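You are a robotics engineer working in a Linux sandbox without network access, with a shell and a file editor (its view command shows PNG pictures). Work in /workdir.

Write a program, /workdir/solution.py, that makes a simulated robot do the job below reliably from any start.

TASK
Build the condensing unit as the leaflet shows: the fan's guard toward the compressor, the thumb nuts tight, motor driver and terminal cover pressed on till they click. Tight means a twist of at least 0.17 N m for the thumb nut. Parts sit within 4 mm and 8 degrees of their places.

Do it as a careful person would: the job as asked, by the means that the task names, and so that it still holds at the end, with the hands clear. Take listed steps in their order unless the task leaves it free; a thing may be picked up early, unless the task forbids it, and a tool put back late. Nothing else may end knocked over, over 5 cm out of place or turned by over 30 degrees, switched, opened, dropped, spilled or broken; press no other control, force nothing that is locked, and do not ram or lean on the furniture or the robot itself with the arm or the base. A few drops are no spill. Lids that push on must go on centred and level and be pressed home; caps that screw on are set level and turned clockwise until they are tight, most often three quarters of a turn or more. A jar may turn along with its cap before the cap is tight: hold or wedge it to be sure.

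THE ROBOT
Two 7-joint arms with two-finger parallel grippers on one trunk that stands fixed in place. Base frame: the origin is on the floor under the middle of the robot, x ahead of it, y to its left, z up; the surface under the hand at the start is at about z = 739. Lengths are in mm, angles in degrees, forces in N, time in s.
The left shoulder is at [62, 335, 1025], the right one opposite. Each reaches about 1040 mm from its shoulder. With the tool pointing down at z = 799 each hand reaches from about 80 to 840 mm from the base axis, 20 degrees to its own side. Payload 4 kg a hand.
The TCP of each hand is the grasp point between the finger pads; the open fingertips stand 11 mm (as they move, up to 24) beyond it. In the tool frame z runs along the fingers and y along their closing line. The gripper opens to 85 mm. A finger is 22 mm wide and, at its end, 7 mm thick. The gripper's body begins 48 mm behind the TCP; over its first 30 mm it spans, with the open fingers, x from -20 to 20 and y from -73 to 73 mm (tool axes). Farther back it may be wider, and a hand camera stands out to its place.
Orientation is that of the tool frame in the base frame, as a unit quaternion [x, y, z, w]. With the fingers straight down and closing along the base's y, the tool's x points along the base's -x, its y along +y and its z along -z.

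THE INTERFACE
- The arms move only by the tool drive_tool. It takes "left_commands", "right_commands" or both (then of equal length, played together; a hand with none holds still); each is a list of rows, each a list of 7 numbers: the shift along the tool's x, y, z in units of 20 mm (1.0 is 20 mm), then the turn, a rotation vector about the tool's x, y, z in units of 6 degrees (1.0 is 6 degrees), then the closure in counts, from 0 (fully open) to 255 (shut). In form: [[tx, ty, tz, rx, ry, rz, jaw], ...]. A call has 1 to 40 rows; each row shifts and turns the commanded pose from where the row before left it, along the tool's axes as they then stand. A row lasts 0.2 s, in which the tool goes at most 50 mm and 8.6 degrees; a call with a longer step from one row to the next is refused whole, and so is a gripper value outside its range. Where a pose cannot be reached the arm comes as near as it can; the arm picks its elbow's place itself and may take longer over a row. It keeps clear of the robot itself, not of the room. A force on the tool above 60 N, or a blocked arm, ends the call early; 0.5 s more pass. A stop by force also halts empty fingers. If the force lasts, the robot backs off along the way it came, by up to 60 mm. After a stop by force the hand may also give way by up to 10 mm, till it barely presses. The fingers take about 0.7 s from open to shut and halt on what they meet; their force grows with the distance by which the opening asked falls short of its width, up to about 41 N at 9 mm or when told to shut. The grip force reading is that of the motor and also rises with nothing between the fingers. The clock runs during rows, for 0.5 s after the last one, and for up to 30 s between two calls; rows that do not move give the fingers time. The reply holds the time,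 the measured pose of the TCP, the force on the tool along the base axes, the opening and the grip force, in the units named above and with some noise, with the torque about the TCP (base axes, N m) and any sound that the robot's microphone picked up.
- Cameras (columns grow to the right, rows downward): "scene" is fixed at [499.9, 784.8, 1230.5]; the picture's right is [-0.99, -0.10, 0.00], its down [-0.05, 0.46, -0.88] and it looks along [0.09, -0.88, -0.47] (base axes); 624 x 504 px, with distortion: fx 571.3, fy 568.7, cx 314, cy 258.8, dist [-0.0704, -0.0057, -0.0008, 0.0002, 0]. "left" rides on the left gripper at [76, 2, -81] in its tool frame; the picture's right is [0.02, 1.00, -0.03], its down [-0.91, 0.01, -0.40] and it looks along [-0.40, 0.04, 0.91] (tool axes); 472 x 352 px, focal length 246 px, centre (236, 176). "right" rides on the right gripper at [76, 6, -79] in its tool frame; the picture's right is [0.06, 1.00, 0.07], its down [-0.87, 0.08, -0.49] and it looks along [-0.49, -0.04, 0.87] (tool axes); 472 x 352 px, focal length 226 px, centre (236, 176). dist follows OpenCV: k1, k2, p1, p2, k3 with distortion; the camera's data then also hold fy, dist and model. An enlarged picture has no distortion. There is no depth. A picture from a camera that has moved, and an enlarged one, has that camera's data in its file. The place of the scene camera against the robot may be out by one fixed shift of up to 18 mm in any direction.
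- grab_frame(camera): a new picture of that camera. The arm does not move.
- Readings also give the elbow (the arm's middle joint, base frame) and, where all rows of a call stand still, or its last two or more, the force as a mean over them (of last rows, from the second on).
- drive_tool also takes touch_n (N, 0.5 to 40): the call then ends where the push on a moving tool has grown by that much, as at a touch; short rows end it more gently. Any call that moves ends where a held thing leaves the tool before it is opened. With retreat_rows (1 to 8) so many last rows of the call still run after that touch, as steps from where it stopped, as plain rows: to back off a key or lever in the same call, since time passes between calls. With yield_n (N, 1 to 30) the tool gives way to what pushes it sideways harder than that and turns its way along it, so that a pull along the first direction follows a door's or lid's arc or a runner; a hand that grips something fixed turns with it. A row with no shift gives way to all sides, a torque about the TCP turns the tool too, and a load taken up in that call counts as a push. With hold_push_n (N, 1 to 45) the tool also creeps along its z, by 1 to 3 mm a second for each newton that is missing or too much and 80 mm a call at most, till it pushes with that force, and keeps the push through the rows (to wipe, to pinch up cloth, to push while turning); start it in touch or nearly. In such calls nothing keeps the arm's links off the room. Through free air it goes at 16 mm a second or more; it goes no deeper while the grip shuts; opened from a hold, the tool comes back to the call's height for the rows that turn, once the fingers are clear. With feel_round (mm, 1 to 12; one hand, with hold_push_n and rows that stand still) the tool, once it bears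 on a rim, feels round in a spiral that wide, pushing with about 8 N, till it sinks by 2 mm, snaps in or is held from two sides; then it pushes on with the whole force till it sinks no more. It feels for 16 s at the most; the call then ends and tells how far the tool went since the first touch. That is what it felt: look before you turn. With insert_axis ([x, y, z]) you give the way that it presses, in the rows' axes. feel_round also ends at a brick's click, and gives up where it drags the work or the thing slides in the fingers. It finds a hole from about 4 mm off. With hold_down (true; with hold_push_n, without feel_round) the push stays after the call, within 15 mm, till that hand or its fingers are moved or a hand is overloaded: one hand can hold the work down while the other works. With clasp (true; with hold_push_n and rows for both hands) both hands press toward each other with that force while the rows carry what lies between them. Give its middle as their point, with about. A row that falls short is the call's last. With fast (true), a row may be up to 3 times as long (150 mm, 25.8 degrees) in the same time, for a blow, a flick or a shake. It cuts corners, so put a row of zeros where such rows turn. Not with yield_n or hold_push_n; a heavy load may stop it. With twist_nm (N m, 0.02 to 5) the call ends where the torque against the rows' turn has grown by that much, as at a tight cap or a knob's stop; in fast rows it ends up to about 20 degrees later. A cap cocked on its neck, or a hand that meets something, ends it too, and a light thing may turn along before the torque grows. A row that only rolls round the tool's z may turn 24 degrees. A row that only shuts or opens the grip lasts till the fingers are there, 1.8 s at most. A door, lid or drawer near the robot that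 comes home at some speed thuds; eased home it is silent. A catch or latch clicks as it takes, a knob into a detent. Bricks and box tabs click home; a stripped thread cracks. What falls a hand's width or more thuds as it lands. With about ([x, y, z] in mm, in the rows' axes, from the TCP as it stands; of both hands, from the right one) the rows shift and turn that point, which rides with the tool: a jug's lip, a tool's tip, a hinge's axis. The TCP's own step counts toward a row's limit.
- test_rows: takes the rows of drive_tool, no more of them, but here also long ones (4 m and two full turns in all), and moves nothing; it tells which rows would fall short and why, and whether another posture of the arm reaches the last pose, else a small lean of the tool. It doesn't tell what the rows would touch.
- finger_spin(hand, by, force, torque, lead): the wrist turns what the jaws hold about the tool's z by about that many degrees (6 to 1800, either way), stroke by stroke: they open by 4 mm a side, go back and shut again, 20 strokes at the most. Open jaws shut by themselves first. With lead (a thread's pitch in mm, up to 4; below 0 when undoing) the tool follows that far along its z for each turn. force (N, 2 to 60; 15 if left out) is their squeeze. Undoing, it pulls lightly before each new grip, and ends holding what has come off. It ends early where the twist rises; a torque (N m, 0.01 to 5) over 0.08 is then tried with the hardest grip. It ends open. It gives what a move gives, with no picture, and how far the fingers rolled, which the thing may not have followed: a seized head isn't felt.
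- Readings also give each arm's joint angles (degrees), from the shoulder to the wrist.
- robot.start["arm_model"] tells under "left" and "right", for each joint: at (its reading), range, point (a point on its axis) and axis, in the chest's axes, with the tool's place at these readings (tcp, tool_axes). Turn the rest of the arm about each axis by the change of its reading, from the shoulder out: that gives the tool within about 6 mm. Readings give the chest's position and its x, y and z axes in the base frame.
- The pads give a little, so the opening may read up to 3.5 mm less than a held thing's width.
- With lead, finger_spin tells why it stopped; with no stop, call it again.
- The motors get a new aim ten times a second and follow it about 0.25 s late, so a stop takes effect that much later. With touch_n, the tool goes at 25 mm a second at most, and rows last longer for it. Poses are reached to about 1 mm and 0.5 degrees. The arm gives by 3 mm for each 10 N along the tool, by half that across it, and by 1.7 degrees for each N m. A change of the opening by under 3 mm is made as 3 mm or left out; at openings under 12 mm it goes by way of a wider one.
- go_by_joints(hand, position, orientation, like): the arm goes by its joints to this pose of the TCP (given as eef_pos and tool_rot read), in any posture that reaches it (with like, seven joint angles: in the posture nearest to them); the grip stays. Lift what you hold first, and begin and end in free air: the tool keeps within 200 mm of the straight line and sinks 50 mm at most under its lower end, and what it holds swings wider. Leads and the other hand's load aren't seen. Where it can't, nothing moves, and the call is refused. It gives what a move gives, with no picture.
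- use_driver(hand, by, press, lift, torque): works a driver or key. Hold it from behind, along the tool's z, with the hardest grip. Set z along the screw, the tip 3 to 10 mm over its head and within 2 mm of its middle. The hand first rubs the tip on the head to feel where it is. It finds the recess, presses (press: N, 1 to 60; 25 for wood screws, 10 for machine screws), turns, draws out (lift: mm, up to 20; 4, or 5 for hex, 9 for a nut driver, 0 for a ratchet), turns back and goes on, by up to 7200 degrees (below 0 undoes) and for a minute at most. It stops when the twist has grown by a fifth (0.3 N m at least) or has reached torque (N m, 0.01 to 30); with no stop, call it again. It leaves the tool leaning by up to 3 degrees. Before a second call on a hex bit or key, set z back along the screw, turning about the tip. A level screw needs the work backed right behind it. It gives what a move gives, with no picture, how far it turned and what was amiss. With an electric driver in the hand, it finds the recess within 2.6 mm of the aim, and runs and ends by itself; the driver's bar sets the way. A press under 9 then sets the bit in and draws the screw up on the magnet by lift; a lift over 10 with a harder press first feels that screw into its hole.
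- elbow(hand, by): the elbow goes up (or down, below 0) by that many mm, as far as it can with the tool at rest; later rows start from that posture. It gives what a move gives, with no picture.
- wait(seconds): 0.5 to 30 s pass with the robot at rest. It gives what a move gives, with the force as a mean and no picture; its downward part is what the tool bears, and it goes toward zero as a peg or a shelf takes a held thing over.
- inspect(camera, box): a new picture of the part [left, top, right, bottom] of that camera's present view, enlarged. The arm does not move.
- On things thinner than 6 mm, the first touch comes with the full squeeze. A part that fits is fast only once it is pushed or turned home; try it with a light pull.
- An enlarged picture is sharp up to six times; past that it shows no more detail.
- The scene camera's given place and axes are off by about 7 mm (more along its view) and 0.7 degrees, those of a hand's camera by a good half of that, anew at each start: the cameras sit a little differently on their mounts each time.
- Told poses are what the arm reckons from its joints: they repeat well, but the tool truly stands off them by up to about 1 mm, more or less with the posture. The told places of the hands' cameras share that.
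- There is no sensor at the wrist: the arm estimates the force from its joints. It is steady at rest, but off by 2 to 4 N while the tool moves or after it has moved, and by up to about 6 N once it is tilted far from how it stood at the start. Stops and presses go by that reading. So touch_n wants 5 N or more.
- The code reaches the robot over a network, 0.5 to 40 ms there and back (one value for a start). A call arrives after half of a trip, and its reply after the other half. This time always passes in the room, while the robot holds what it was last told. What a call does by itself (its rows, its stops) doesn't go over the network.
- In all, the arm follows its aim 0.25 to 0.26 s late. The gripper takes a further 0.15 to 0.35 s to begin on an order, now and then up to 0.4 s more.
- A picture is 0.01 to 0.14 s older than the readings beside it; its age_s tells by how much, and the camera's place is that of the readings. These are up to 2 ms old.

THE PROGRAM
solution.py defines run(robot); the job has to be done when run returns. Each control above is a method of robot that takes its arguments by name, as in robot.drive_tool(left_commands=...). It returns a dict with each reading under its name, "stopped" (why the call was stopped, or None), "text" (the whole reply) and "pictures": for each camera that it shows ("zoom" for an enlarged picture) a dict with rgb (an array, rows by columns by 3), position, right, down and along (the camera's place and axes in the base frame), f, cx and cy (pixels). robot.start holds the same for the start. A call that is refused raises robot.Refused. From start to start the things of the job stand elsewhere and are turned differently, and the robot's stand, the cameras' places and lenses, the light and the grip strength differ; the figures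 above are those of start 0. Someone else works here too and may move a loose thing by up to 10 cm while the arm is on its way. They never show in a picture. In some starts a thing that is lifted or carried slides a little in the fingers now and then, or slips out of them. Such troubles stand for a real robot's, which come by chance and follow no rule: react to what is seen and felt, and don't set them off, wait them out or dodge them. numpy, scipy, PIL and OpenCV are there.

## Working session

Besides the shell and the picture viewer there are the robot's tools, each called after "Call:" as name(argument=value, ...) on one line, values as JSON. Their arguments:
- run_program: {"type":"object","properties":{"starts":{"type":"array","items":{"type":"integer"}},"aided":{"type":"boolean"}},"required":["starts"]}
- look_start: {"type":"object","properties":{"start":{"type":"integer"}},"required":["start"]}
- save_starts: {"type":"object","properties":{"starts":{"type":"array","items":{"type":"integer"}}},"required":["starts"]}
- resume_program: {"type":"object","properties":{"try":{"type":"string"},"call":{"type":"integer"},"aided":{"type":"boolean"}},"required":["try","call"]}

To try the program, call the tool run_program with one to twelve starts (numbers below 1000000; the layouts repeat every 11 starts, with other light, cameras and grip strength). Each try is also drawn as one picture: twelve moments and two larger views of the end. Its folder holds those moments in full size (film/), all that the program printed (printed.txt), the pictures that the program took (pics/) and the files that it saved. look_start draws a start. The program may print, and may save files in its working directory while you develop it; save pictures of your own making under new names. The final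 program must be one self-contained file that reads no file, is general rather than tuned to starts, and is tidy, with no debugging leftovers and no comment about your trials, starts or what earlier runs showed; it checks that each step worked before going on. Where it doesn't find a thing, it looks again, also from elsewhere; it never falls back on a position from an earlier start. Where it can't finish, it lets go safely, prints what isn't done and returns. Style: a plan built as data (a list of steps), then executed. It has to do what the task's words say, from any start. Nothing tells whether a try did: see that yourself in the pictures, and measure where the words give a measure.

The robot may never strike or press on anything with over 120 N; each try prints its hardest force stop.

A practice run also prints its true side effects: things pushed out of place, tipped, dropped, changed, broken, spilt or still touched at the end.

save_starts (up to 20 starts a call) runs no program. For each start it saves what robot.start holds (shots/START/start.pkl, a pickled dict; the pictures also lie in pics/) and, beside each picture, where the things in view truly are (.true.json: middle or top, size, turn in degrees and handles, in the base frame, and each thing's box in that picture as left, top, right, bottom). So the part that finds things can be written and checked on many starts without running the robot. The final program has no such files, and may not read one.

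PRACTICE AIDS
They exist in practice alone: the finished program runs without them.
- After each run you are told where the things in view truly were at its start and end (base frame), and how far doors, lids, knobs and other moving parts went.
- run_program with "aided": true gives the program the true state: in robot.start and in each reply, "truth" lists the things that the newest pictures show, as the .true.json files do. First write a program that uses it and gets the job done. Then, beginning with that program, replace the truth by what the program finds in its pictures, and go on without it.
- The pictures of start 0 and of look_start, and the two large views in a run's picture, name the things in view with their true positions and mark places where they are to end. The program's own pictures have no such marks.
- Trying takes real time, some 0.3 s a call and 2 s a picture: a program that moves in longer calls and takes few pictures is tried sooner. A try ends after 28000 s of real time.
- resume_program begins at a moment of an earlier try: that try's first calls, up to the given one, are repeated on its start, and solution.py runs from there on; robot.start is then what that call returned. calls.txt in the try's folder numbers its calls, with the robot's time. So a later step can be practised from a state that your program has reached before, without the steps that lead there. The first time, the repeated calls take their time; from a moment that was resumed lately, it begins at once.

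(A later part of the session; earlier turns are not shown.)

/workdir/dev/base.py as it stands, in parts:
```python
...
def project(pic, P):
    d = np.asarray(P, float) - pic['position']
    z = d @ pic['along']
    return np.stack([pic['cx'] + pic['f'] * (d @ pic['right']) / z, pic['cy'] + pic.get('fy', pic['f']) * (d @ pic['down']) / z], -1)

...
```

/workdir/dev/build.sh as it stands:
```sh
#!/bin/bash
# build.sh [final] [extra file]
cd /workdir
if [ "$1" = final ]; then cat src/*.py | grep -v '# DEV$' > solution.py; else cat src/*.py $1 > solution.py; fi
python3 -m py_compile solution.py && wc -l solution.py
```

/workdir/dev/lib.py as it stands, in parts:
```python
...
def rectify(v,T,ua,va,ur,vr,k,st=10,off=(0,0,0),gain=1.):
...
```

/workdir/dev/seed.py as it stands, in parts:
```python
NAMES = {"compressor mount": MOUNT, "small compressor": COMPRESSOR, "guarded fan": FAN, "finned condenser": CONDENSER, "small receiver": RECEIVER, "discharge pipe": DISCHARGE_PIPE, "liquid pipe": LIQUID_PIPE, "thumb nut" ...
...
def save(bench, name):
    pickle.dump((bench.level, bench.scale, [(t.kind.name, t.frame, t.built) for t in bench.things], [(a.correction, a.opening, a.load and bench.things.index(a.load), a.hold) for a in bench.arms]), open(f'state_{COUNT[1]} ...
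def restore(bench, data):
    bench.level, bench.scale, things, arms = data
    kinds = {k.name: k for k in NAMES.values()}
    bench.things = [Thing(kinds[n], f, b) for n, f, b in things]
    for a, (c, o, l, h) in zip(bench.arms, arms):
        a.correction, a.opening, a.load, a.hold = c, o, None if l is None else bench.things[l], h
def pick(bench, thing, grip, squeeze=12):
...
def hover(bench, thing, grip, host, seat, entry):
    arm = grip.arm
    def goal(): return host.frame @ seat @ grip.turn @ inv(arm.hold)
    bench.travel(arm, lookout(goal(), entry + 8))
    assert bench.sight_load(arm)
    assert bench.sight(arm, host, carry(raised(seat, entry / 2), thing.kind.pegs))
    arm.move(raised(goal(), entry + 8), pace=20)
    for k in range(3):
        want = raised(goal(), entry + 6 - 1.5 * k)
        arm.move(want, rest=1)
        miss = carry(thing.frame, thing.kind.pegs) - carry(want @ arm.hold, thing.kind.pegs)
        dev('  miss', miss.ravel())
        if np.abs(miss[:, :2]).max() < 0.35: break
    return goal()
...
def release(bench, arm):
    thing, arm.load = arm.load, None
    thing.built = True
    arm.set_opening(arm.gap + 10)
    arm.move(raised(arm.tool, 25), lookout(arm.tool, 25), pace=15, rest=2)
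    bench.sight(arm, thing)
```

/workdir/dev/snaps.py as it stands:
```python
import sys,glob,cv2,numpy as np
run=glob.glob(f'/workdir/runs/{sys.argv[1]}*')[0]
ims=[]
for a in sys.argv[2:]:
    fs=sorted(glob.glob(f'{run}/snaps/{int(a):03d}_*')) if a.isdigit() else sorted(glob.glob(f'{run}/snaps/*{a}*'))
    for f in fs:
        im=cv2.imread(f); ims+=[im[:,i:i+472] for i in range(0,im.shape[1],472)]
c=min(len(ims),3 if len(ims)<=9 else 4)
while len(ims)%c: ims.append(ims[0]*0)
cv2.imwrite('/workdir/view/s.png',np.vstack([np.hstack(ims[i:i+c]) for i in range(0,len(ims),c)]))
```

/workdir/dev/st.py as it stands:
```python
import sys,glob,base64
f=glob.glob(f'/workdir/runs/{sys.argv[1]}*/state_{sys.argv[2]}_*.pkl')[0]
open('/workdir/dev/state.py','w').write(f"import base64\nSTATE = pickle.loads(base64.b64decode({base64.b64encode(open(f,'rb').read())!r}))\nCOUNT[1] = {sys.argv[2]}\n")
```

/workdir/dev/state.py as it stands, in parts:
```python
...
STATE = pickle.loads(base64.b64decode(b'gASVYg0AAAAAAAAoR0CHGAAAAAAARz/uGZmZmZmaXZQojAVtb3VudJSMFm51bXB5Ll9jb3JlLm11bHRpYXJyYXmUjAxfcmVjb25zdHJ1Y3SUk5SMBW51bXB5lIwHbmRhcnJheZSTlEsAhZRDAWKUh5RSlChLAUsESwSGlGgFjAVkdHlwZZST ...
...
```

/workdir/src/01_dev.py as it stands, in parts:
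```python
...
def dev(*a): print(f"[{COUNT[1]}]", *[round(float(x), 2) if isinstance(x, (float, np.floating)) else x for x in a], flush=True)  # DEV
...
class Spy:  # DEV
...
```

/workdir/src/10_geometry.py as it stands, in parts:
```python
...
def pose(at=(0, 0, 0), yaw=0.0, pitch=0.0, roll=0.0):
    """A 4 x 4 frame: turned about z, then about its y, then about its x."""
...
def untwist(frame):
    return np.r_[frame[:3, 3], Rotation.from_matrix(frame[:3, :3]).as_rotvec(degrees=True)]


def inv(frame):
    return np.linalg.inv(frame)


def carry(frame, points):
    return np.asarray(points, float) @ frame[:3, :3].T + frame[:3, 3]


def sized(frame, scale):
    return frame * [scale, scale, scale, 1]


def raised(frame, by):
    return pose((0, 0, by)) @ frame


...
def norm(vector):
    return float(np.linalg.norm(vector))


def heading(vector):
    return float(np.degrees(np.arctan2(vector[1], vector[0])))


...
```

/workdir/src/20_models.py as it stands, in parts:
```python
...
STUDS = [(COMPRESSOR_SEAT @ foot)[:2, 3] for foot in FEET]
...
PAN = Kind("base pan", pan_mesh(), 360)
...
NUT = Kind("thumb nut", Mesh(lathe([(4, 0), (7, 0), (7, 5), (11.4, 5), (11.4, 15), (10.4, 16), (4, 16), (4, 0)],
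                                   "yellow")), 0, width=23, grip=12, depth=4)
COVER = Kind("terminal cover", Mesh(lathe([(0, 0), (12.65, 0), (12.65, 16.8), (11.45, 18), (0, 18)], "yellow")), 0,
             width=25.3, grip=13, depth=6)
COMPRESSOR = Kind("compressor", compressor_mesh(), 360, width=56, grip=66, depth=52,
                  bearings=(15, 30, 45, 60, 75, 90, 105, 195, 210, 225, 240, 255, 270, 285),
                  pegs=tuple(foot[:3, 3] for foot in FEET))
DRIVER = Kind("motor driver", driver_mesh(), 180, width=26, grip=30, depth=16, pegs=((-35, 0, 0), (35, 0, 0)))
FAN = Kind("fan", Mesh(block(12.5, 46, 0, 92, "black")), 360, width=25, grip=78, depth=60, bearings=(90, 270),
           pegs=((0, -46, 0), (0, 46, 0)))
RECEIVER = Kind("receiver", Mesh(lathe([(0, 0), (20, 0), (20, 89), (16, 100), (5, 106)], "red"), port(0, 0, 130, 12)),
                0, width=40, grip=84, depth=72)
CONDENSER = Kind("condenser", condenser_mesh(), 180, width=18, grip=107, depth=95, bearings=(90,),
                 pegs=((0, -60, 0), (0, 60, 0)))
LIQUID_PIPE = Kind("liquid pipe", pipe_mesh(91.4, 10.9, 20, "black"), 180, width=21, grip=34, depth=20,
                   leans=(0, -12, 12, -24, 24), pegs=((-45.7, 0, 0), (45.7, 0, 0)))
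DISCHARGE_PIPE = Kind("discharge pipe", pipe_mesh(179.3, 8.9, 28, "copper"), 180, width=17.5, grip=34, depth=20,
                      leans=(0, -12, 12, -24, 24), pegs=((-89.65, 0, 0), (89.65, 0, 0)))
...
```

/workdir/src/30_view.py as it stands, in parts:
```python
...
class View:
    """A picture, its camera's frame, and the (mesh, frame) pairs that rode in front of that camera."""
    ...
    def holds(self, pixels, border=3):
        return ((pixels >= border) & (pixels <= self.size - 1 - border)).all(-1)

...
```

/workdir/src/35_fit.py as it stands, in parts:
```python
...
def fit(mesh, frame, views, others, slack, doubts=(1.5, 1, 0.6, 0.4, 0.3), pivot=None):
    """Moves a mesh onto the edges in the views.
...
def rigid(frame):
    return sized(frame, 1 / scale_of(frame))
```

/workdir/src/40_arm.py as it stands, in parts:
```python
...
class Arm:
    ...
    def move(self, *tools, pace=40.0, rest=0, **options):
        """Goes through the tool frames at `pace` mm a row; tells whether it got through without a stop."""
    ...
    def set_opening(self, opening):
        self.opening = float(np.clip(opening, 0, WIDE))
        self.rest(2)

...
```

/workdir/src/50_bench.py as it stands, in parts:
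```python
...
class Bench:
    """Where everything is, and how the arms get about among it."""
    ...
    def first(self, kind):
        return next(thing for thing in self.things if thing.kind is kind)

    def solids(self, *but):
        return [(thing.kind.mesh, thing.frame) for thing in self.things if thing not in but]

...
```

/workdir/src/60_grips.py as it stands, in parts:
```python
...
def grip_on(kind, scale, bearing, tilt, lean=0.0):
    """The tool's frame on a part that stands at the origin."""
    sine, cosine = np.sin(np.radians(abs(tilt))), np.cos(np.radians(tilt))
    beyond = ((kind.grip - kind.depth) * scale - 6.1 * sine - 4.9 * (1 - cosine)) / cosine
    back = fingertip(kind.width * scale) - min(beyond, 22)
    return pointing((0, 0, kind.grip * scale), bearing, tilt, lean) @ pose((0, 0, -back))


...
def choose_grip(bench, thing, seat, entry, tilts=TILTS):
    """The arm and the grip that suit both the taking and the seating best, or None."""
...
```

View /workdir/view/s.png

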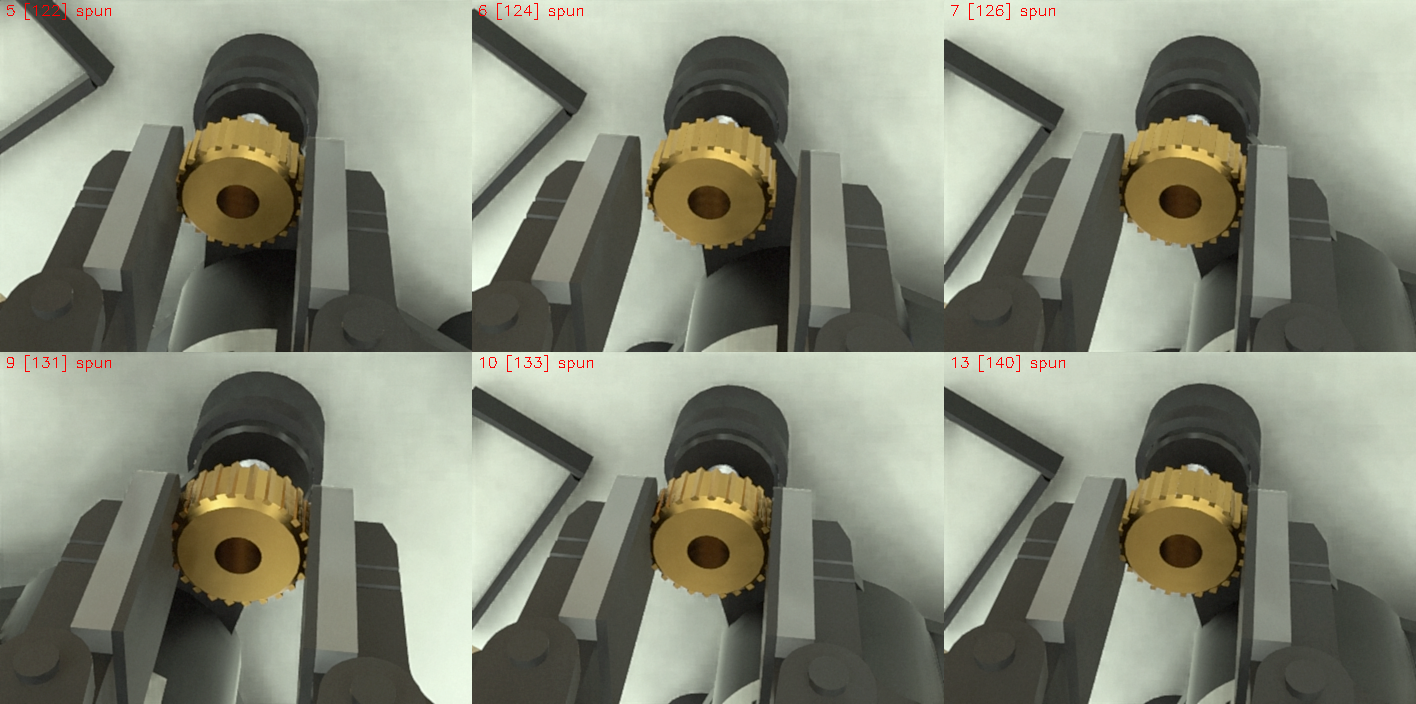

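```bash
cd /workdir && cat > dev/x2.py <<'EOF'
def run(robot):
    robot = Spy(robot)
    bench = Bench(robot); restore(bench, STATE)
    pan = bench.first(PAN); arm = bench.arms[1]
    m = arm.load; seat = pose((*STUDS[2], 32)); arm.load = None
    def tool(b): return pose(m.at, heading(pan.frame[:, 0]) + 240 + b) @ raised(grip_on(NUT, bench.scale, 0, 0), 2)
    def look():
        v = arm.look(m.corners, 6); m.frame = fit(NUT.mesh, m.frame, [v], bench.solids(m), (.0, .0, 2, 0, 0, 0, 0))
        return untwist(inv(rigid(pan.frame @ seat)) @ rigid(m.frame))[2], [(t['centre'][2], t['yaw']) for t in robot.truth if t['name'] == 'thumb nut' and t['centre'][2] > 760]
    m.frame = raised(pan.frame @ seat, 7.2)
    for k in range(45):
        arm.set_opening(31); arm.move(tool(28), rest=1); seen = look()
        arm.set_opening(12); t0 = arm.torque[2]; g0 = arm.gap
        save(bench, 'stroke')
        ok = arm.move(raised(tool(-28), -.3), twist_nm=0.6)
        dev(k, *seen, (arm.reply['stopped'] or '')[30:50], heading(arm.tool[:, 0]), arm.force, t0, arm.torque[2], g0, arm.gap, arm.reply['right_finger_force'])
        if not ok and 'left the' not in arm.reply['stopped']: break
    arm.set_opening(31); arm.move(tool(28), rest=1); dev(*look())
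    save(bench, 'end')
EOF
dev/build.sh "dev/seed.py dev/state.py dev/x2.py"
```

```text
962 solution.py
```

Call:
resume_program(try="012_start0", call=109, aided=true)

```text
start 0: the program ran to its end; ended at 466 s after 220 calls; force stops 0; side effects: the hand isn't clear of cu mount2; picture: runs/016_start0/film.png
truly, at the start (base frame, mm): compressor mount middle [553.0, -300.0, 746.0], turned -79.0 degrees; compressor mount middle [604.0, -345.0, 746.0], turned -85.0 degrees; compressor mount middle [514.0, -421.0, 746.0], turned -91.0 degrees; small compressor middle [696.0, -388.0, 792.0], turned -118.0 degrees; guarded fan middle [699.0, 115.0, 782.0], turned -120.0 degrees; finned condenser middle [689.0, 255.0, 806.0], turned 88.0 degrees; small receiver middle [751.0, 195.0, 806.0], turned -68.0 degrees; discharge pipe middle [691.0, 315.0, 764.0], turned 178.0 degrees; liquid pipe middle [636.0, 195.0, 765.0], turned 178.0 degrees; thumb nut middle [481.0, -259.0, 746.0], turned -94.0 degrees; thumb nut middle [607.0, -547.0, 746.0], turned -70.0 degrees; thumb nut middle [555.0, -381.0, 746.0], turned -90.0 degrees; terminal cover middle [498.0, -304.0, 747.0], turned -121.0 degrees; motor driver middle [707.0, -522.0, 762.0], turned -25.0 degrees; base pan middle [742.0, -101.0, 759.0], turned -80.0 degrees; leaflet middle [931.0, -515.0, 863.0], turned -123.0 degrees
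truly, at the end (base frame, mm): compressor mount middle [817.0, -132.0, 758.0], turned -95.0 degrees; compressor mount middle [783.0, -227.0, 758.0], turned -65.0 degrees; compressor mount middle [717.0, -150.0, 758.0], turned -64.0 degrees; small compressor middle [774.0, -184.0, 819.0], turned -80.0 degrees; guarded fan middle [699.0, 115.0, 782.0], turned -120.0 degrees; finned condenser middle [689.0, 255.0, 806.0], turned 88.0 degrees; small receiver middle [751.0, 195.0, 806.0], turned -68.0 degrees; discharge pipe middle [691.0, 315.0, 764.0], turned 178.0 degrees; liquid pipe middle [636.0, 195.0, 765.0], turned 178.0 degrees; thumb nut middle [717.0, -150.0, 776.0], turned -2.0 degrees; thumb nut middle [607.0, -547.0, 746.0], turned -70.0 degrees; thumb nut middle [555.0, -381.0, 746.0], turned -90.0 degrees; terminal cover middle [498.0, -304.0, 747.0], turned -121.0 degrees; motor driver middle [707.0, -522.0, 762.0], turned -25.0 degrees; base pan middle [742.0, -101.0, 759.0], turned -80.0 degrees; parts board middle [689.0, 251.0, 746.0], turned -92.0 degrees
9.8
[181] 13 4.65 [(781.0, 79.0)]  132.71 [-0.5 -3.1 -1.6] -0.21 -0.13 23.6 23.6 40.6
[186] 14 4.44 [(781.0, 23.0)]  132.35 [-2.1  2.1  3.6] -0.18 0.07 23.6 23.2 39.9
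[191] 15 4.25 [(781.0, -34.0)]  132.2 [ 2.9  2.6 -0.1] -0.08 -0.2 22.0 22.0 35.5
[196] 16 3.77 [(781.0, -92.0)]  132.46 [-1.  -1.5  0.4] -0.11 -0.18 23.2 23.2 39.8
[201] 17 3.83 [(781.0, -147.0)]  132.72 [-1.2  0.7 -1.3] -0.22 -0.12 23.6 23.6 40.9
[206] 18 3.51 [(780.0, 157.0)]  132.2 [-1.8  2.2  2.5] -0.06 -0.11 23.2 23.2 40.8
[211] 19 3.41 [(780.0, 100.0)]  132.46 [ 0.5  0.7 -2.1] -0.06 -0.18 22.0 22.0 36.1
[216] 20 2.78 [(780.0, 44.0)]  132.35 [ 0.2 -1.9  2. ] -0.02 -0.04 23.2 23.2 39.6
[221] 21 2.88 [(780.0, -12.0)]  132.35 [ 0.1 -0.1 -1.6] 0.0 -0.01 23.6 23.6 41.1
[226] 22 2.73 [(780.0, -68.0)]  132.2 [-0.6  0.5  0. ] -0.28 -0.26 23.2 23.2 39.8
[231] 23 2.88 [(779.0, -125.0)]  132.46 [-0.8  0.5 -0.9] -0.11 -0.12 22.0 22.0 35.9
[236] 24 2.23 [(779.0, 179.0)]  132.61 [-0.5 -0.3  2.2] -0.23 0.0 23.2 23.2 40.2
[241] 25 2.3 [(779.0, 123.0)]  132.35 [3.  0.2 0.4] -0.05 -0.09 23.6 23.6 40.4
[246] 26 2.36 [(779.0, 67.0)]  132.2 [ 1.2 -3.2 -1.1] 0.0 -0.1 23.2 23.2 40.8
[251] 27 1.9 [(779.0, 10.0)]  132.71 [ 0.4 -0.2 -0.9] -0.17 -0.11 22.0 22.0 36.4
[256] 28 2.07 [(779.0, -46.0)]  132.82 [-0.7  0.3  0.8] -0.15 -0.13 23.2 22.8 39.6
[261] 29 1.77 [(778.0, -101.0)]  132.46 [ 0.8  0.7 -1.5] -0.05 -0.19 23.6 23.6 41.1
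[266] 30 1.62 [(778.0, -156.0)]  132.71 [3.1 0.3 1. ] -0.03 -0.08 23.6 23.6 39.9
[271] 31 1.4 [(778.0, 148.0)]  132.1 [ 0.4  0.6 -0.8] 0.07 -0.2 22.0 22.0 35.8
[276] 32 1.32 [(778.0, 88.0)]  132.46 [ 0.3 -2.8 -0.9] -0.17 -0.05 23.2 23.2 40.0
[281] 33 0.68 [(778.0, 32.0)]  132.46 [1.2 0.7 1.3] -0.07 -0.08 23.6 23.6 41.1
[286] 34 0.67 [(777.0, -24.0)]  132.61 [ 0.3 -0.5 -1.1] -0.06 -0.17 23.2 23.2 41.1
[291] 35 0.7 [(777.0, -80.0)]  132.61 [-0.3  0.4 -3.2] -0.32 -0.01 22.0 22.0 36.1
[296] 36 0.4 [(777.0, -136.0)]  132.46 [ 3.1  0.6 -2.5] -0.1 -0.14 23.2 22.8 39.4
[301] 37 0.35 [(777.0, 171.0)]  132.1 [-1.   3.7 -1.6] 0.06 -0.05 23.6 23.6 41.1
[306] 38 0.01 [(777.0, 114.0)]  132.35 [-2.6 -1.3 -0.2] -0.09 -0.05 23.6 23.6 40.2
[311] 39 -0.34 [(777.0, 58.0)]  132.82 [-1.3  0.3  1.7] -0.1 0.42 22.0 22.0 36.3
[316] 40 -0.44 [(776.0, 0.0)]  133.08 [ 0.4  0.  -1.3] 0.02 0.16 22.8 22.0 36.6
[321] 41 -0.56 [(776.0, 0.0)]  132.87 [-1.2 -0.3 -0.2] -0.39 0.12 22.8 22.0 36.4
[326] 42 -0.39 [(776.0, -2.0)]  the torque grew by  172.89 [ 0.   1.5 -0.7] -0.14 -0.06 23.2 22.4 38.4
[329] -0.57 [(776.0, -2.0)]
```

```bash
cd /workdir && head -13 runs/016_start0/printed.txt; tail -22 runs/016_start0/log.txt | grep -v inspect | cut -c1-140,185-300; grep -v "\[\]$" runs/016_start0/log.txt | grep -v inspect | cut -c1-20,190-; ls -l --time-style=full-iso runs/016_start0/solution.py runs/016_start0/film.png
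```

```text
[116] 0 6.88 [(784.0, 87.0)]  132.35 [-0.4 -0.2  0.5] -0.27 -0.16 23.2 23.2 40.1
[121] 1 6.81 [(784.0, 31.0)]  132.2 [ 0.4  0.4 -0.4] -0.17 -0.21 23.6 23.6 41.5
[126] 2 6.54 [(783.0, -26.0)]  132.35 [ 1.1  0.9 -0.9] -0.02 0.02 23.2 23.2 40.5
[131] 3 6.37 [(783.0, -82.0)]  132.1 [-0.1 -3.  -1.2] -0.06 -0.13 22.0 22.0 36.8
[136] 4 6.06 [(783.0, -138.0)]  132.46 [-1.7  0.3  1.4] -0.19 -0.17 23.2 23.2 41.2
[141] 5 5.93 [(783.0, 166.0)]  132.46 [-0.6  0.7 -0.8] -0.07 -0.24 23.6 23.6 40.8
[146] 6 5.82 [(783.0, 110.0)]  132.2 [-1.  -2.2 -0.1] -0.07 -0.07 23.2 23.2 40.7
[151] 7 5.69 [(782.0, 54.0)]  132.46 [0.2 0.5 0. ] -0.13 -0.34 22.0 22.0 36.5
[156] 8 5.42 [(782.0, -2.0)]  132.46 [ 0.   2.6 -1.3] -0.1 0.05 23.2 23.2 40.8
[161] 9 5.44 [(782.0, -58.0)]  132.71 [-0.3 -0.2 -1.1] -0.11 -0.36 23.6 23.6 41.1
[166] 10 4.71 [(782.0, -114.0)]  132.87 [0.1 0.6 1.4] 0.0 -0.17 23.2 23.2 40.9
[171] 11 4.9 [(782.0, -169.0)]  132.46 [ 0.7  0.2 -0.5] -0.27 0.06 22.0 22.0 36.6
[176] 12 4.49 [(781.0, 134.0)]  132.61 [ 0.  -3.  -0.4] -0.09 -0.03 23.2 22.8 39.8
308 drive_tool {'right_commands': 8} 439.8 [716.4, -150.6, 799.5] [-0.4, 0.2, -1.8] [-0.04, -0.01, -0.08] 31.2 0.0 [2.7, 71.0, -46.0, 41.7, 
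310 drive_tool {'right_commands': 2} 441.2 [716.3, -150.5, 799.4] [-0.5, -0.2, -1.7] [0.11, 0.06, -0.1] 22.0 35.4 [2.6, 71.0, -46.0, 41.8, 4
311 drive_tool {'right_commands': 7, 'twist_nm': 0.6} 443.6 [716.4, -150.1, 799.2] [-1.3, 0.3, 1.7] [-0.16, 0.03, 0.42] 22.0 36.3 [5.0, 69.2
312 drive_tool {'right_commands': 2} 444.9 [716.3, -150.2, 799.0] [-0.3, 0.7, -1.0] [0.0, -0.03, -0.07] 31.2 0.1 [4.9, 69.1, -36.6, 41.8, 35
313 drive_tool {'right_commands': 8} 447.0 [716.6, -150.3, 798.3] [1.4, -1.0, -1.3] [0.17, 0.23, -0.05] 31.2 0.0 [2.9, 71.1, -45.6, 41.7, 43
315 drive_tool {'right_commands': 2} 448.4 [716.7, -150.5, 798.6] [1.1, -2.0, 1.1] [0.13, 0.39, 0.02] 22.8 39.2 [2.9, 71.1, -45.5, 41.6, 43.
316 drive_tool {'right_commands': 7, 'twist_nm': 0.6} 450.8 [716.5, -150.1, 798.4] [0.4, 0.0, -1.3] [0.02, 0.1, 0.16] 22.0 36.6 [4.6, 69.7, 
317 drive_tool {'right_commands': 2} 451.9 [716.7, -150.3, 798.6] [0.5, -0.8, -1.1] [0.16, 0.16, -0.16] 31.2 0.1 [4.6, 69.7, -38.2, 41.0, 36
318 drive_tool {'right_commands': 8} 454.0 [717.1, -150.5, 798.5] [-0.4, 0.0, -0.6] [0.06, -0.15, -0.17] 31.2 0.0 [3.0, 71.0, -45.1, 41.4, 4
320 drive_tool {'right_commands': 2} 455.4 [717.1, -150.5, 798.8] [0.0, -0.2, -0.5] [0.18, -0.07, -0.39] 22.8 39.8 [3.1, 71.0, -45.1, 41.4, 
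321 drive_tool {'right_commands': 7, 'twist_nm': 0.6} 457.8 [716.2, -149.9, 798.5] [-1.2, -0.3, -0.2] [0.23, -0.09, 0.12] 22.0 36.4 [4.7, 69
322 drive_tool {'right_commands': 2} 459.1 [716.3, -149.9, 798.7] [-1.5, -0.5, -0.1] [0.24, -0.19, -0.11] 31.2 0.0 [4.7, 69.4, -37.6, 41.6, 
323 drive_tool {'right_commands': 8} 461.2 [716.1, -150.5, 798.5] [-0.2, 0.6, -1.1] [-0.18, 0.13, -0.11] 31.2 0.1 [2.5, 71.2, -46.7, 42.0, 4
325 drive_tool {'right_commands': 2} 462.6 [716.2, -150.7, 798.7] [-0.4, 0.6, -1.4] [-0.33, 0.02, -0.14] 23.2 40.2 [2.5, 71.2, -46.6, 42.0, 
326 drive_tool {'right_commands': 7, 'twist_nm': 0.6} 463.9 [716.5, -150.5, 798.6] [0.0, 1.5, -0.7] [-0.24, -0.03, -0.06] 22.4 38.4 [3.3, 70d in row 4 (right hand): the torque grew by the amount asked; the commanded pose is now the measured one']
327 drive_tool {'right_commands': 2} 465.0 [716.6, -150.6, 798.6] [0.6, 2.0, -0.9] [-0.28, -0.04, -0.1] 31.6 0.0 [3.3, 70.7, -43.8, 41.5, 41
328 drive_tool {'right_commands': 3} 466.1 [716.6, -150.0, 799.0] [1.2, -0.4, -0.2] [-0.04, 0.31, -0.05] 31.6 0.1 [2.9, 71.1, -45.7, 41.5, 4
110 grab_frame {'cam
111 grab_frame {'cam
326 drive_tool {'rigrow 4 (right hand): the torque grew by the amount asked; the commanded pose is now the measured one']
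-rw-r--r-- 1 agent agent 1274838 1970-01-01 00:00:00.000000000 +0000 runs/016_start0/film.png
-rw-r--r-- 1 agent agent   52867 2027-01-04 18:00:12.017075525 +0000 runs/016_start0/solution.py
```

```bash
cd /workdir && python3 -c "
import pickle; s=pickle.load(open('shots/0/start.pkl','rb')); print(s['arm_model']['right']['range'], s['arm_model']['left']['range'])"; python3 dev/st.py 011 89
sed -i 's/assert bench.sight(arm, host, carry(raised(seat, entry \/ 2), thing.kind.pegs))/assert bench.sight(arm, host)/' dev/seed.py
cat > dev/x2.py <<'EOF'
def extra(r): return [l for l in r['text'].split('\n') if not l.startswith(('left', 'right', 'chest'))]
def press(arm, goal):
    for k in range(8):
        ok = arm.move(raised(arm.tool, -2.5), pace=2)
        dev('  press', arm.tool[:3, 3] - goal[:3, 3], arm.force, arm.gap, extra(arm.reply))
        if 'click' in arm.reply['text'] or arm.force[2] > 45: break
    dev({k: v for k, v in arm.reply.items() if not k.startswith(('left', 'right', 'chest', 'text', 'truth'))})
    arm.move(raised(arm.tool, max(arm.force[2] - 5, 0) / 3), pace=2)
    dev('  ease', arm.tool[:3, 3] - goal[:3, 3], arm.force, arm.gap, extra(arm.reply))
def place(bench, thing, grip, host, seat, entry):
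    arm = grip.arm
    goal = hover(bench, thing, grip, host, seat, entry)
    save(bench, 'hover')
    for k in range(2):
        ok = arm.move(raised(goal, -4), touch_n=7, pace=4)
        dev('  down', ok, arm.tool[:3, 3] - goal[:3, 3], arm.force, extra(arm.reply)[2:])
        if arm.tool[2, 3] - goal[2, 3] < 1.5: break
    return goal
def run(robot):
    robot = Spy(robot)
    bench = Bench(robot); restore(bench, STATE)
    pan = bench.first(PAN); comp = bench.first(COMPRESSOR)
    def between(a, b, z): a, b = np.array(a), np.array(b); return pose((*(a + b) / 2, z), heading(b - a))
    for kind, host, seat, entry in [(DRIVER, pan, pose((112, -76, 12)), 8), (COVER, comp, pose((11, -6, 82)), 11), (FAN, pan, pose((-75, 20, 12)), 18), (RECEIVER, pan, pose((-22, -68, 12)), 20), (CONDENSER, pan, pose((-109, 20, 12)), 20),
            (LIQUID_PIPE, pan, between((-109, -40), (-22, -68), 132), 10), (DISCHARGE_PIPE, pan, between((-109, 80), (62, 26), 132), 10)]:
        m = bench.first(kind)
        g = choose_grip(bench, m, host.frame @ seat, entry)
        pick(bench, m, g); goal = place(bench, m, g, host, seat, entry)
        if kind in (DRIVER, COVER): press(g.arm, goal)
        release(bench, g.arm)
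        dev([(t['centre'], t['yaw'], t['tilt'], t['foot_top_z']) for t in robot.truth if NAMES.get(t['name']) is kind])
        save(bench, 'done')
EOF
dev/build.sh "dev/seed.py dev/state.py dev/x2.py"
```

```text
[[-175.0, 175.0], [-126.0, 126.0], [-175.0, 175.0], [2.0, 145.0], [-175.0, 175.0], [-117.0, 117.0], [-175.0, 175.0]] [[-175.0, 175.0], [-126.0, 126.0], [-175.0, 175.0], [2.0, 145.0], [-175.0, 175.0], [-117.0, 117.0], [-175.0, 175.0]]
975 solution.py
```

Call:
resume_program(try="011_start0", call=89, aided=true)

```text
start 0: the program ran to its end; ended at 351 s after 142 calls; force stops 0; side effects: none; picture: runs/017_start0/film.png
truly, at the start (base frame, mm): compressor mount middle [553.0, -300.0, 746.0], turned -79.0 degrees; compressor mount middle [604.0, -345.0, 746.0], turned -85.0 degrees; compressor mount middle [514.0, -421.0, 746.0], turned -91.0 degrees; small compressor middle [696.0, -388.0, 792.0], turned -118.0 degrees; guarded fan middle [699.0, 115.0, 782.0], turned -120.0 degrees; finned condenser middle [689.0, 255.0, 806.0], turned 88.0 degrees; small receiver middle [751.0, 195.0, 806.0], turned -68.0 degrees; discharge pipe middle [691.0, 315.0, 764.0], turned 178.0 degrees; liquid pipe middle [636.0, 195.0, 765.0], turned 178.0 degrees; thumb nut middle [481.0, -259.0, 746.0], turned -94.0 degrees; thumb nut middle [607.0, -547.0, 746.0], turned -70.0 degrees; thumb nut middle [555.0, -381.0, 746.0], turned -90.0 degrees; terminal cover middle [498.0, -304.0, 747.0], turned -121.0 degrees; motor driver middle [707.0, -522.0, 762.0], turned -25.0 degrees; base pan middle [742.0, -101.0, 759.0], turned -80.0 degrees; leaflet middle [931.0, -515.0, 863.0], turned -123.0 degrees
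truly, at the end (base frame, mm): compressor mount middle [817.0, -132.0, 758.0], turned -95.0 degrees; compressor mount middle [717.0, -150.0, 758.0], turned -64.0 degrees; small compressor middle [775.0, -184.0, 819.0], turned -80.0 degrees; guarded fan middle [747.0, -28.0, 793.0], turned -80.0 degrees; finned condenser middle [742.0, 4.0, 811.0], turned 100.0 degrees; small receiver middle [675.0, -92.0, 811.0], turned -49.0 degrees; discharge pipe middle [787.0, -70.0, 883.0], turned 83.0 degrees; liquid pipe middle [681.0, -49.0, 884.0], turned 82.0 degrees; thumb nut middle [481.0, -259.0, 746.0], turned -94.0 degrees; thumb nut middle [607.0, -547.0, 746.0], turned -70.0 degrees; thumb nut middle [555.0, -381.0, 746.0], turned -90.0 degrees; terminal cover middle [769.0, -181.0, 852.0], turned -5.0 degrees; motor driver middle [691.0, -217.0, 774.0], turned -79.0 degrees; base pan middle [742.0, -101.0, 759.0], turned -80.0 degrees; parts board middle [689.0, 251.0, 746.0], turned -92.0 degrees
0.11  1.24 -0.05  0.13 -0.1 ] [ 0.3 -1.3  1. ]
[185] gripped 16.8 16.93 41.1 [ 0.4   0.11  0.13 -0.03  0.13 -0.21] [ 0.4 -1.   1. ]
[186] lifted 16.8 [-1.  -0.8 -2.4]
[187] in hand condenser [ 0.34  0.17  0.13  0.08  0.26 -0.11] support 0.91
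[189] in hand condenser [-0.15  0.08  0.05  0.11  0.36 -0.01] support 0.93
[190] sight base pan [ 741.93 -101.1   739.  ] -79.54 moved [ 0.98 -0.08  0.06] support 0.8
[192]   miss [-0.81 -0.46 -0.3  -0.79 -0.56  0.15]
[193]   miss [-0.81 -0.46 -0.6  -0.79 -0.56 -0.15]
[194]   miss [ 0.76  0.65  0.64  0.78  0.55 -0.06]
[195]   down True [0.17 0.14 0.35] [-0.8 -1.7  4.3] []
[198] sight condenser [742.49   3.64 750.68] 100.12 moved [ 0.13  0.16 -0.06] support 0.89
[198] [([742.0, 3.0, 811.0], 100.0, 0, [750.0, 873.0])]
[198] grip liquid pipe ('left', 0, 12, 0, 0.0, 0.3)
[200] sight liquid pipe [635.56 194.75 745.  ] 178.2 moved [0.44 0.26 0.2 ] support 0.95
[202] at grip True [-0.38  0.02  0.09  0.06  0.16  0.03] [-2.  -0.8  1.4]
[203] gripped 20.0 19.75 40.7 [-0.38 -0.04 -0.2   0.06  0.16  0.03] [-2.  -0.7  2.1]
[204] lifted 20.0 [ 0.3 -1.3 -1.1]
[205] in hand liquid pipe [ 0.12 -0.41 -0.12  0.07  0.08  0.08] support 0.97
[207] in hand liquid pipe [-0.31  0.25 -0.02  0.06  0.05 -0.13] support 0.94
[208] sight base pan [ 741.95 -100.02  739.  ] -79.48 moved [-1.05  0.22  0.06] support 0.83
[210]   miss [0.65 0.2  0.04 0.51 0.22 0.35]
[211]   miss [-0.15  0.03 -0.09 -0.32  0.05 -0.52]
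[212]   down True [ 0.55 -0.24  0.5 ] [-0.4  0.1  4.9] []
[215] sight liquid pipe [681.16 -48.9  863.67] 82.72 moved [0.12 0.32 0.08] support 0.95
[215] [([681.0, -49.0, 884.0], 83.0, 0, [863.0, 905.0])]
[215] grip discharge pipe ('left', 12, 24, 0, 0.1, 1.2)
[217] sight discharge pipe [691.29 315.59 745.  ] 178.14 moved [-0.27 -0.6   0.14] support 0.91
[219] at grip True [ 0.46  0.34 -0.26 -0.27 -0.03  0.15] [-0.9 -0.4 -0.8]
[220] gripped 16.8 16.46 40.5 [ 0.42  0.36 -0.5  -0.27 -0.03  0.15] [-1.  -0.5 -0.7]
[221] lifted 16.8 [-0.5 -0.5 -0.3]
[222] in hand discharge pipe [ 0.29  0.3  -0.23  0.08  0.16  0.16] support 0.97
[224] in hand discharge pipe [-0.02 -0.02 -0.16  0.03  0.17  0.03] support 0.94
[225] sight base pan [742.08 -99.97 739.  ] -79.57 moved [-0.02  0.14 -0.09] support 0.74
[227]   miss [ 0.16  0.28  0.32  0.03  0.29 -0.46]
[228]   down True [ 0.37 -0.    0.7 ] [-0.2 -0.1  3. ] []
[231] sight discharge pipe [787.56 -69.11 863.89] 82.73 moved [0.28 0.09 0.09] support 0.92
[231] [([787.0, -70.0, 883.0], 83.0, 0, [863.0, 903.0])]
```

```bash
cd /workdir && head -75 runs/017_start0/printed.txt | grep -v miss | cut -c1-200
```

```text
[91] grip motor driver ('right', 0, 0, 0, 0.0, 3.8)
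[93] sight motor driver [ 708.1  -522.47  739.  ] -24.84 moved [1.2  0.04 0.16] support 0.67
[95] at grip True [ 0.49  0.36 -0.14  0.16  0.2   0.23] [ 0.   1.6 -0.7]
[96] gripped 24.4 24.46 40.8 [ 0.45  0.27 -0.04  0.16  0.2   0.23] [-0.3  1.4 -0.5]
[97] lifted 24.4 [ 1.3  0.1 -0.9]
[98] in hand motor driver [-0.58  0.27  0.4   0.14 -0.04  0.25] support 0.68
[100] in hand motor driver [ 0.08 -0.08 -0.3  -0.18 -0.06  0.  ] support 0.75
[101] sight base pan [ 741.5  -100.56  739.  ] -79.46 moved [-0.27 -0.42  0.05] support 0.78
[106]   down False [ 0.53 -0.28  1.11] [1.  0.2 1.5] []
[107]   press [ 0.53 -0.28  1.11] [-0.1  0.   4.8] 24.4 ['t: 162.9']
[108]   press [ 0.53 -0.18  1.01] [-1.9 -0.4  9. ] 24.4 ['t: 163.9']
[109]   press [ 0.53 -0.18  0.91] [-3.2 -0.5 12.1] 24.4 ['t: 164.8']
[110]   press [ 0.63 -0.18  0.91] [-4.4 -0.8 14.9] 24.4 ['t: 165.7']
[111]   press [ 0.63 -0.18  0.81] [-6.3 -1.1 19.2] 24.4 ['t: 166.7']
[112]   press [ 0.23 -0.48  0.01] [-8.1 -1.6 20.5] 24.4 ['t: 167.6', 'heard: snap']
[113]   press [ 0.23 -0.48  0.01] [-8.9 -1.6 24.4] 24.4 ['t: 168.5']
[114]   press [ 0.23 -0.48  0.01] [-10.1  -1.9  27.2] 24.4 ['t: 169.5']
[114] {'stopped': None, 't': 169.5, 'pictures': {}}
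[115]   ease [ 0.23 -0.48  0.01] [-5.8 -1.  17.2] 24.4 ['t: 170.8']
[118] sight motor driver [ 690.75 -218.92  750.3 ] -79.49 moved [ 1.25 -0.21 -0.01] support 0.65
[118] [([690.0, -217.0, 774.0], -79.0, 0, [750.0, 797.0])]
[118] grip terminal cover ('right', 12, 0, 0, 0.8, 2.9)
[120] sight terminal cover [ 497.81 -303.92  739.  ] -121.35 moved [ 0.03 -0.2  -0.35] support 0.98
[122] at grip True [-0.29 -0.73  0.79 -0.23  0.    0.15] [ 0.8  0.9 -0.8]
[123] gripped 23.6 23.8 40.6 [-0.2  -0.82  0.6  -0.13 -0.05  0.07] [ 0.8  0.9 -0.3]
[124] lifted 23.6 [ 0.1  0.9 -2.1]
[125] in hand terminal cover [ 0.05 -0.43  0.01  0.1  -0.09 -0.36] support 0.94
[127] in hand terminal cover [-0.05 -0.3   0.04  0.06  0.04 -0.06] support 0.89
[128] sight compressor [ 772.63 -169.61  765.35] -79.83 moved [0.54 0.34 0.02] support 0.66
[133]   down False [0.47 0.11 2.39] [-1.2 -1.2  0.1] []
[134]   down True [0.17 0.31 2.29] [-0.7 -1.6  6.2] []
[135]   press [0.27 0.31 2.19] [-1.8 -1.2  9.4] 23.6 ['t: 201.2']
[136]   press [0.27 0.31 2.19] [-3.  -2.3 12. ] 23.6 ['t: 202.1']
[137]   press [0.27 0.21 2.09] [-4.7 -1.8 15.2] 23.6 ['t: 203.1']
[138]   press [0.27 0.21 1.99] [-5.9 -2.1 17.5] 23.6 ['t: 204.0']
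[139]   press [-0.03  0.21  1.09] [-6.5 -2.3 20.3] 23.6 ['t: 204.9', 'heard: snap']
[140]   press [0.07 0.21 1.09] [-7.2 -2.5 22.5] 23.6 ['t: 205.8']
[141]   press [0.27 0.21 0.79] [-7.9 -2.9 25. ] 23.6 ['t: 206.8']
[142]   press [0.17 0.31 1.09] [-9.9 -3.4 28.8] 23.6 ['t: 207.7']
[142] {'stopped': None, 't': 207.7, 'pictures': {}}
[143]   ease [0.27 0.31 1.09] [-6.3 -2.5 20.4] 23.6 ['t: 209.0']
[146] sight terminal cover [ 768.85 -180.67  843.54] -5.68 moved [-0.3  -0.02 -0.56] support 0.92
[146] [([769.0, -181.0, 852.0], -5.0, 0, [843.0, 860.0])]
[146] grip fan ('left', 24, 0, 90, 0.0, 0.2)
[149] sight fan [699.22 114.75 739.  ] -119.72 moved [0.11 0.32 0.28] support 0.97
[151] at grip True [-0.42  0.6  -0.3  -0.4   0.12 -0.05] [ 0.3 -0.2  1.2]
[152] gripped 23.6 23.52 40.7 [ 0.11  0.56  0.15 -0.3  -0.03 -0.17] [-0.2 -0.6  1.2]
[153] lifted 23.6 [-1.  -2.  -0.6]
[154] in hand fan [ 0.37  1.08 -0.17  0.38  0.16  0.02] support 0.95
[156] in hand fan [ 0.09 -0.26  0.01 -0.08 -0.05 -0.1 ] support 0.93
[157] sight base pan [ 741.85 -101.11  739.  ] -79.55 moved [ 0.6   0.24 -0.08] support 0.78
[160]   down True [ 0.67 -0.22  0.44] [ 0.6 -1.   4.3] []
[163] sight fan [747.93 -28.21 750.75] -79.59 moved [-0.32 -0.52  0.04] support 0.97
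[163] [([747.0, -28.0, 793.0], -80.0, 0, [750.0, 837.0])]
[163] grip receiver ('left', 12, 0, 0, 0.2, 0.0)
[165] sight receiver [751.68 195.24 745.  ] -68.46 moved [ 0.03  0.72 -0.46] support 0.96
[167] at grip True [-0.19  0.02 -0.31 -0.18  0.17  0.07] [ 0.2 -1.4  0.5]
[168] gripped 36.8 37.62 40.1 [-0.19  0.02 -0.31 -0.18  0.17  0.07] [ 0.  -1.3  0.6]
[169] lifted 36.8 [-0.1 -0.2 -2.6]
[170] in hand receiver [ 0.09 -0.13 -0.34 -0.07 -0.17  0.23] support 0.96
[172] in hand receiver [-0.11 -0.17 -0.27 -0.01 -0.    0.22] support 0.97
[173] sight base pan [ 741.83 -100.12  739.  ] -79.6 moved [-0.97  0.16 -0.05] support 0.7
[177]   down True [ 0.36 -0.52  0.91] [-1.6 -1.1  3.7] []
[180] sight receiver [675.89 -93.16 751.21] -49.57 moved [ 0.66 -0.33  0.25] support 0.94
[180] [([675.0, -92.0, 811.0], -49.0, 0, [750.0, 873.0])]
[180] grip condenser ('left', 24, 0, 90, 0.0, 7.1)
```

```bash
cd /workdir && ls runs/017_start0/snaps | head -16 | tr '\n' ' '; python3 dev/snaps.py 017 1 2 5 9 11 12
```

```text
001_93_motor_driver.png 002_98_held.png 003_100_held.png 004_101_base_pan.png 005_118_motor_driver.png 006_120_terminal_cover.png 007_125_held.png 008_127_held.png 009_128_compressor.png 010_146_terminal_cover.png 011_149_fan.png 012_154_held.png 013_156_held.png 014_157_base_pan.png 015_163_fan.png 016_165_receiver.png 
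```

View /workdir/view/s.png

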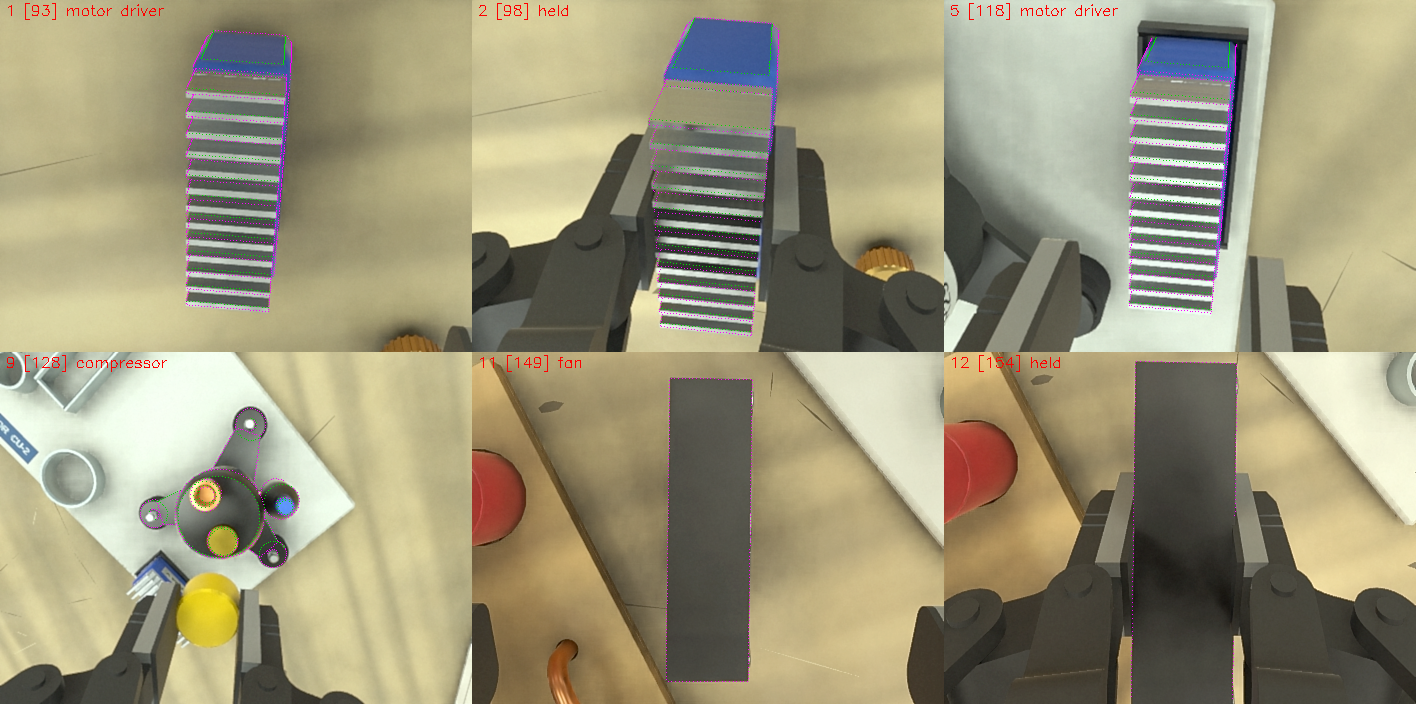

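```bash
cd /workdir && sed -n 1,25p dev/ba.py | cut -c1-220
```

```text
exec(open('/workdir/dev/cal0.py').read().split('if __name__')[0])
import scipy.sparse as sp
out,fing,grip=pickle.load(open('runs/006_start0/views.pkl','rb'))
V=V+out
for p in out:
    if p['tag'][0]=='nut': p['tag']=('nut2',)
m_nut2=m_nut; T['nut2']=pose((481,-259,Z))
names=list(T)
def defaults(n): return {k:p.default for k,p in inspect.signature(globals()['m_'+n]).parameters.items() if k!='gap'}
if os.path.exists('dev/ba.pkl'):
    S=pickle.load(open('dev/ba.pkl','rb'))
else:
    S=dict(C=pickle.load(open('dev/C0.pkl','rb')),T=T,s=s,K={},D={})
for n in names+['fing']:
    S['D'][n]={k:S['D'].get(n,{}).get(k,v) for k,v in defaults(n).items()}
S['T'].setdefault('nut2',T['nut2']); S['T']['nut2'][2,3]=S['T']['nut'][2,3]
key=lambda p:(p['arm'],tuple(np.round(p['tcp'])))
def mk(p):
    v=View(p,S['C'][p['arm']]); H=T_of(p['tcp'],p['rot']); k=S['K'].get(key(p),np.zeros(6)) if p['tag'][0]!='fing' else np.zeros(6)
    E=pose(p['tcp'])@twist(k)@pose(-p['tcp']); v.frame=E@v.frame
    v.covers=[(m_hand(85) if p['tag'][0]!='fing' else m_hand(p['tag'][1],False),E@H)]
    return v
def meshes(): return {n:globals()['m_'+n](**S['D'][n]) for n in names}
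def others(n,M):
    o=[(M[k],sized(S['T'][k],S['s'])) for k in names if k!=n]
```

```bash
cd /workdir && cat > dev/t.py <<'EOF'
exec(open('dev/lib.py').read())
S=pickle.load(open('dev/ba.pkl','rb'))
a=pickle.load(open('runs/005_start0/views.pkl','rb')); b=pickle.load(open('runs/006_start0/views.pkl','rb'))[0]
V=(a[0] if isinstance(a,tuple) else a)+b
T=sized(S['T']['fan'],S['s'])
L=[]
for p in V:
    v=View(p,S['C'][p['arm']])
    e=carry(inv(T),v.eye)-(0,0,46)
    if v.holds(v.project(carry(T,FAN.mesh.corners))).mean()>.8: L.append((v.f/norm(e)*e[0]/norm(e),v,e))
L.sort(key=lambda x:x[0]); print([(round(l[0],1),l[2].round()) for l in L])
ims=[rectify(v,T,1,2,(-52,52),(98,-6),4.5,off=(12.5*np.sign(e[0]),0,0),gain=1.4) for _,v,e in [L[0],L[-2],L[-1]]]
cv2.imwrite('view/s.png',np.hstack(ims))
EOF
python3 dev/t.py
```

```text
[(np.float64(-1.6), array([-220., -241.,  240.])), (np.float64(-1.3), array([-156., -186.,  201.])), (np.float64(-0.5), array([ -63., -309.,  224.])), (np.float64(-0.0), array([ -6.,   8., 315.])), (np.float64(0.4), array([109.,  74., 215.])), (np.float64(0.5), array([  66., -164.,  239.])), (np.float64(0.8), array([159., -50., 159.])), (np.float64(0.8), array([ 110., -193.,  222.])), (np.float64(1.9), array([238.,  41., 202.]))]
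```

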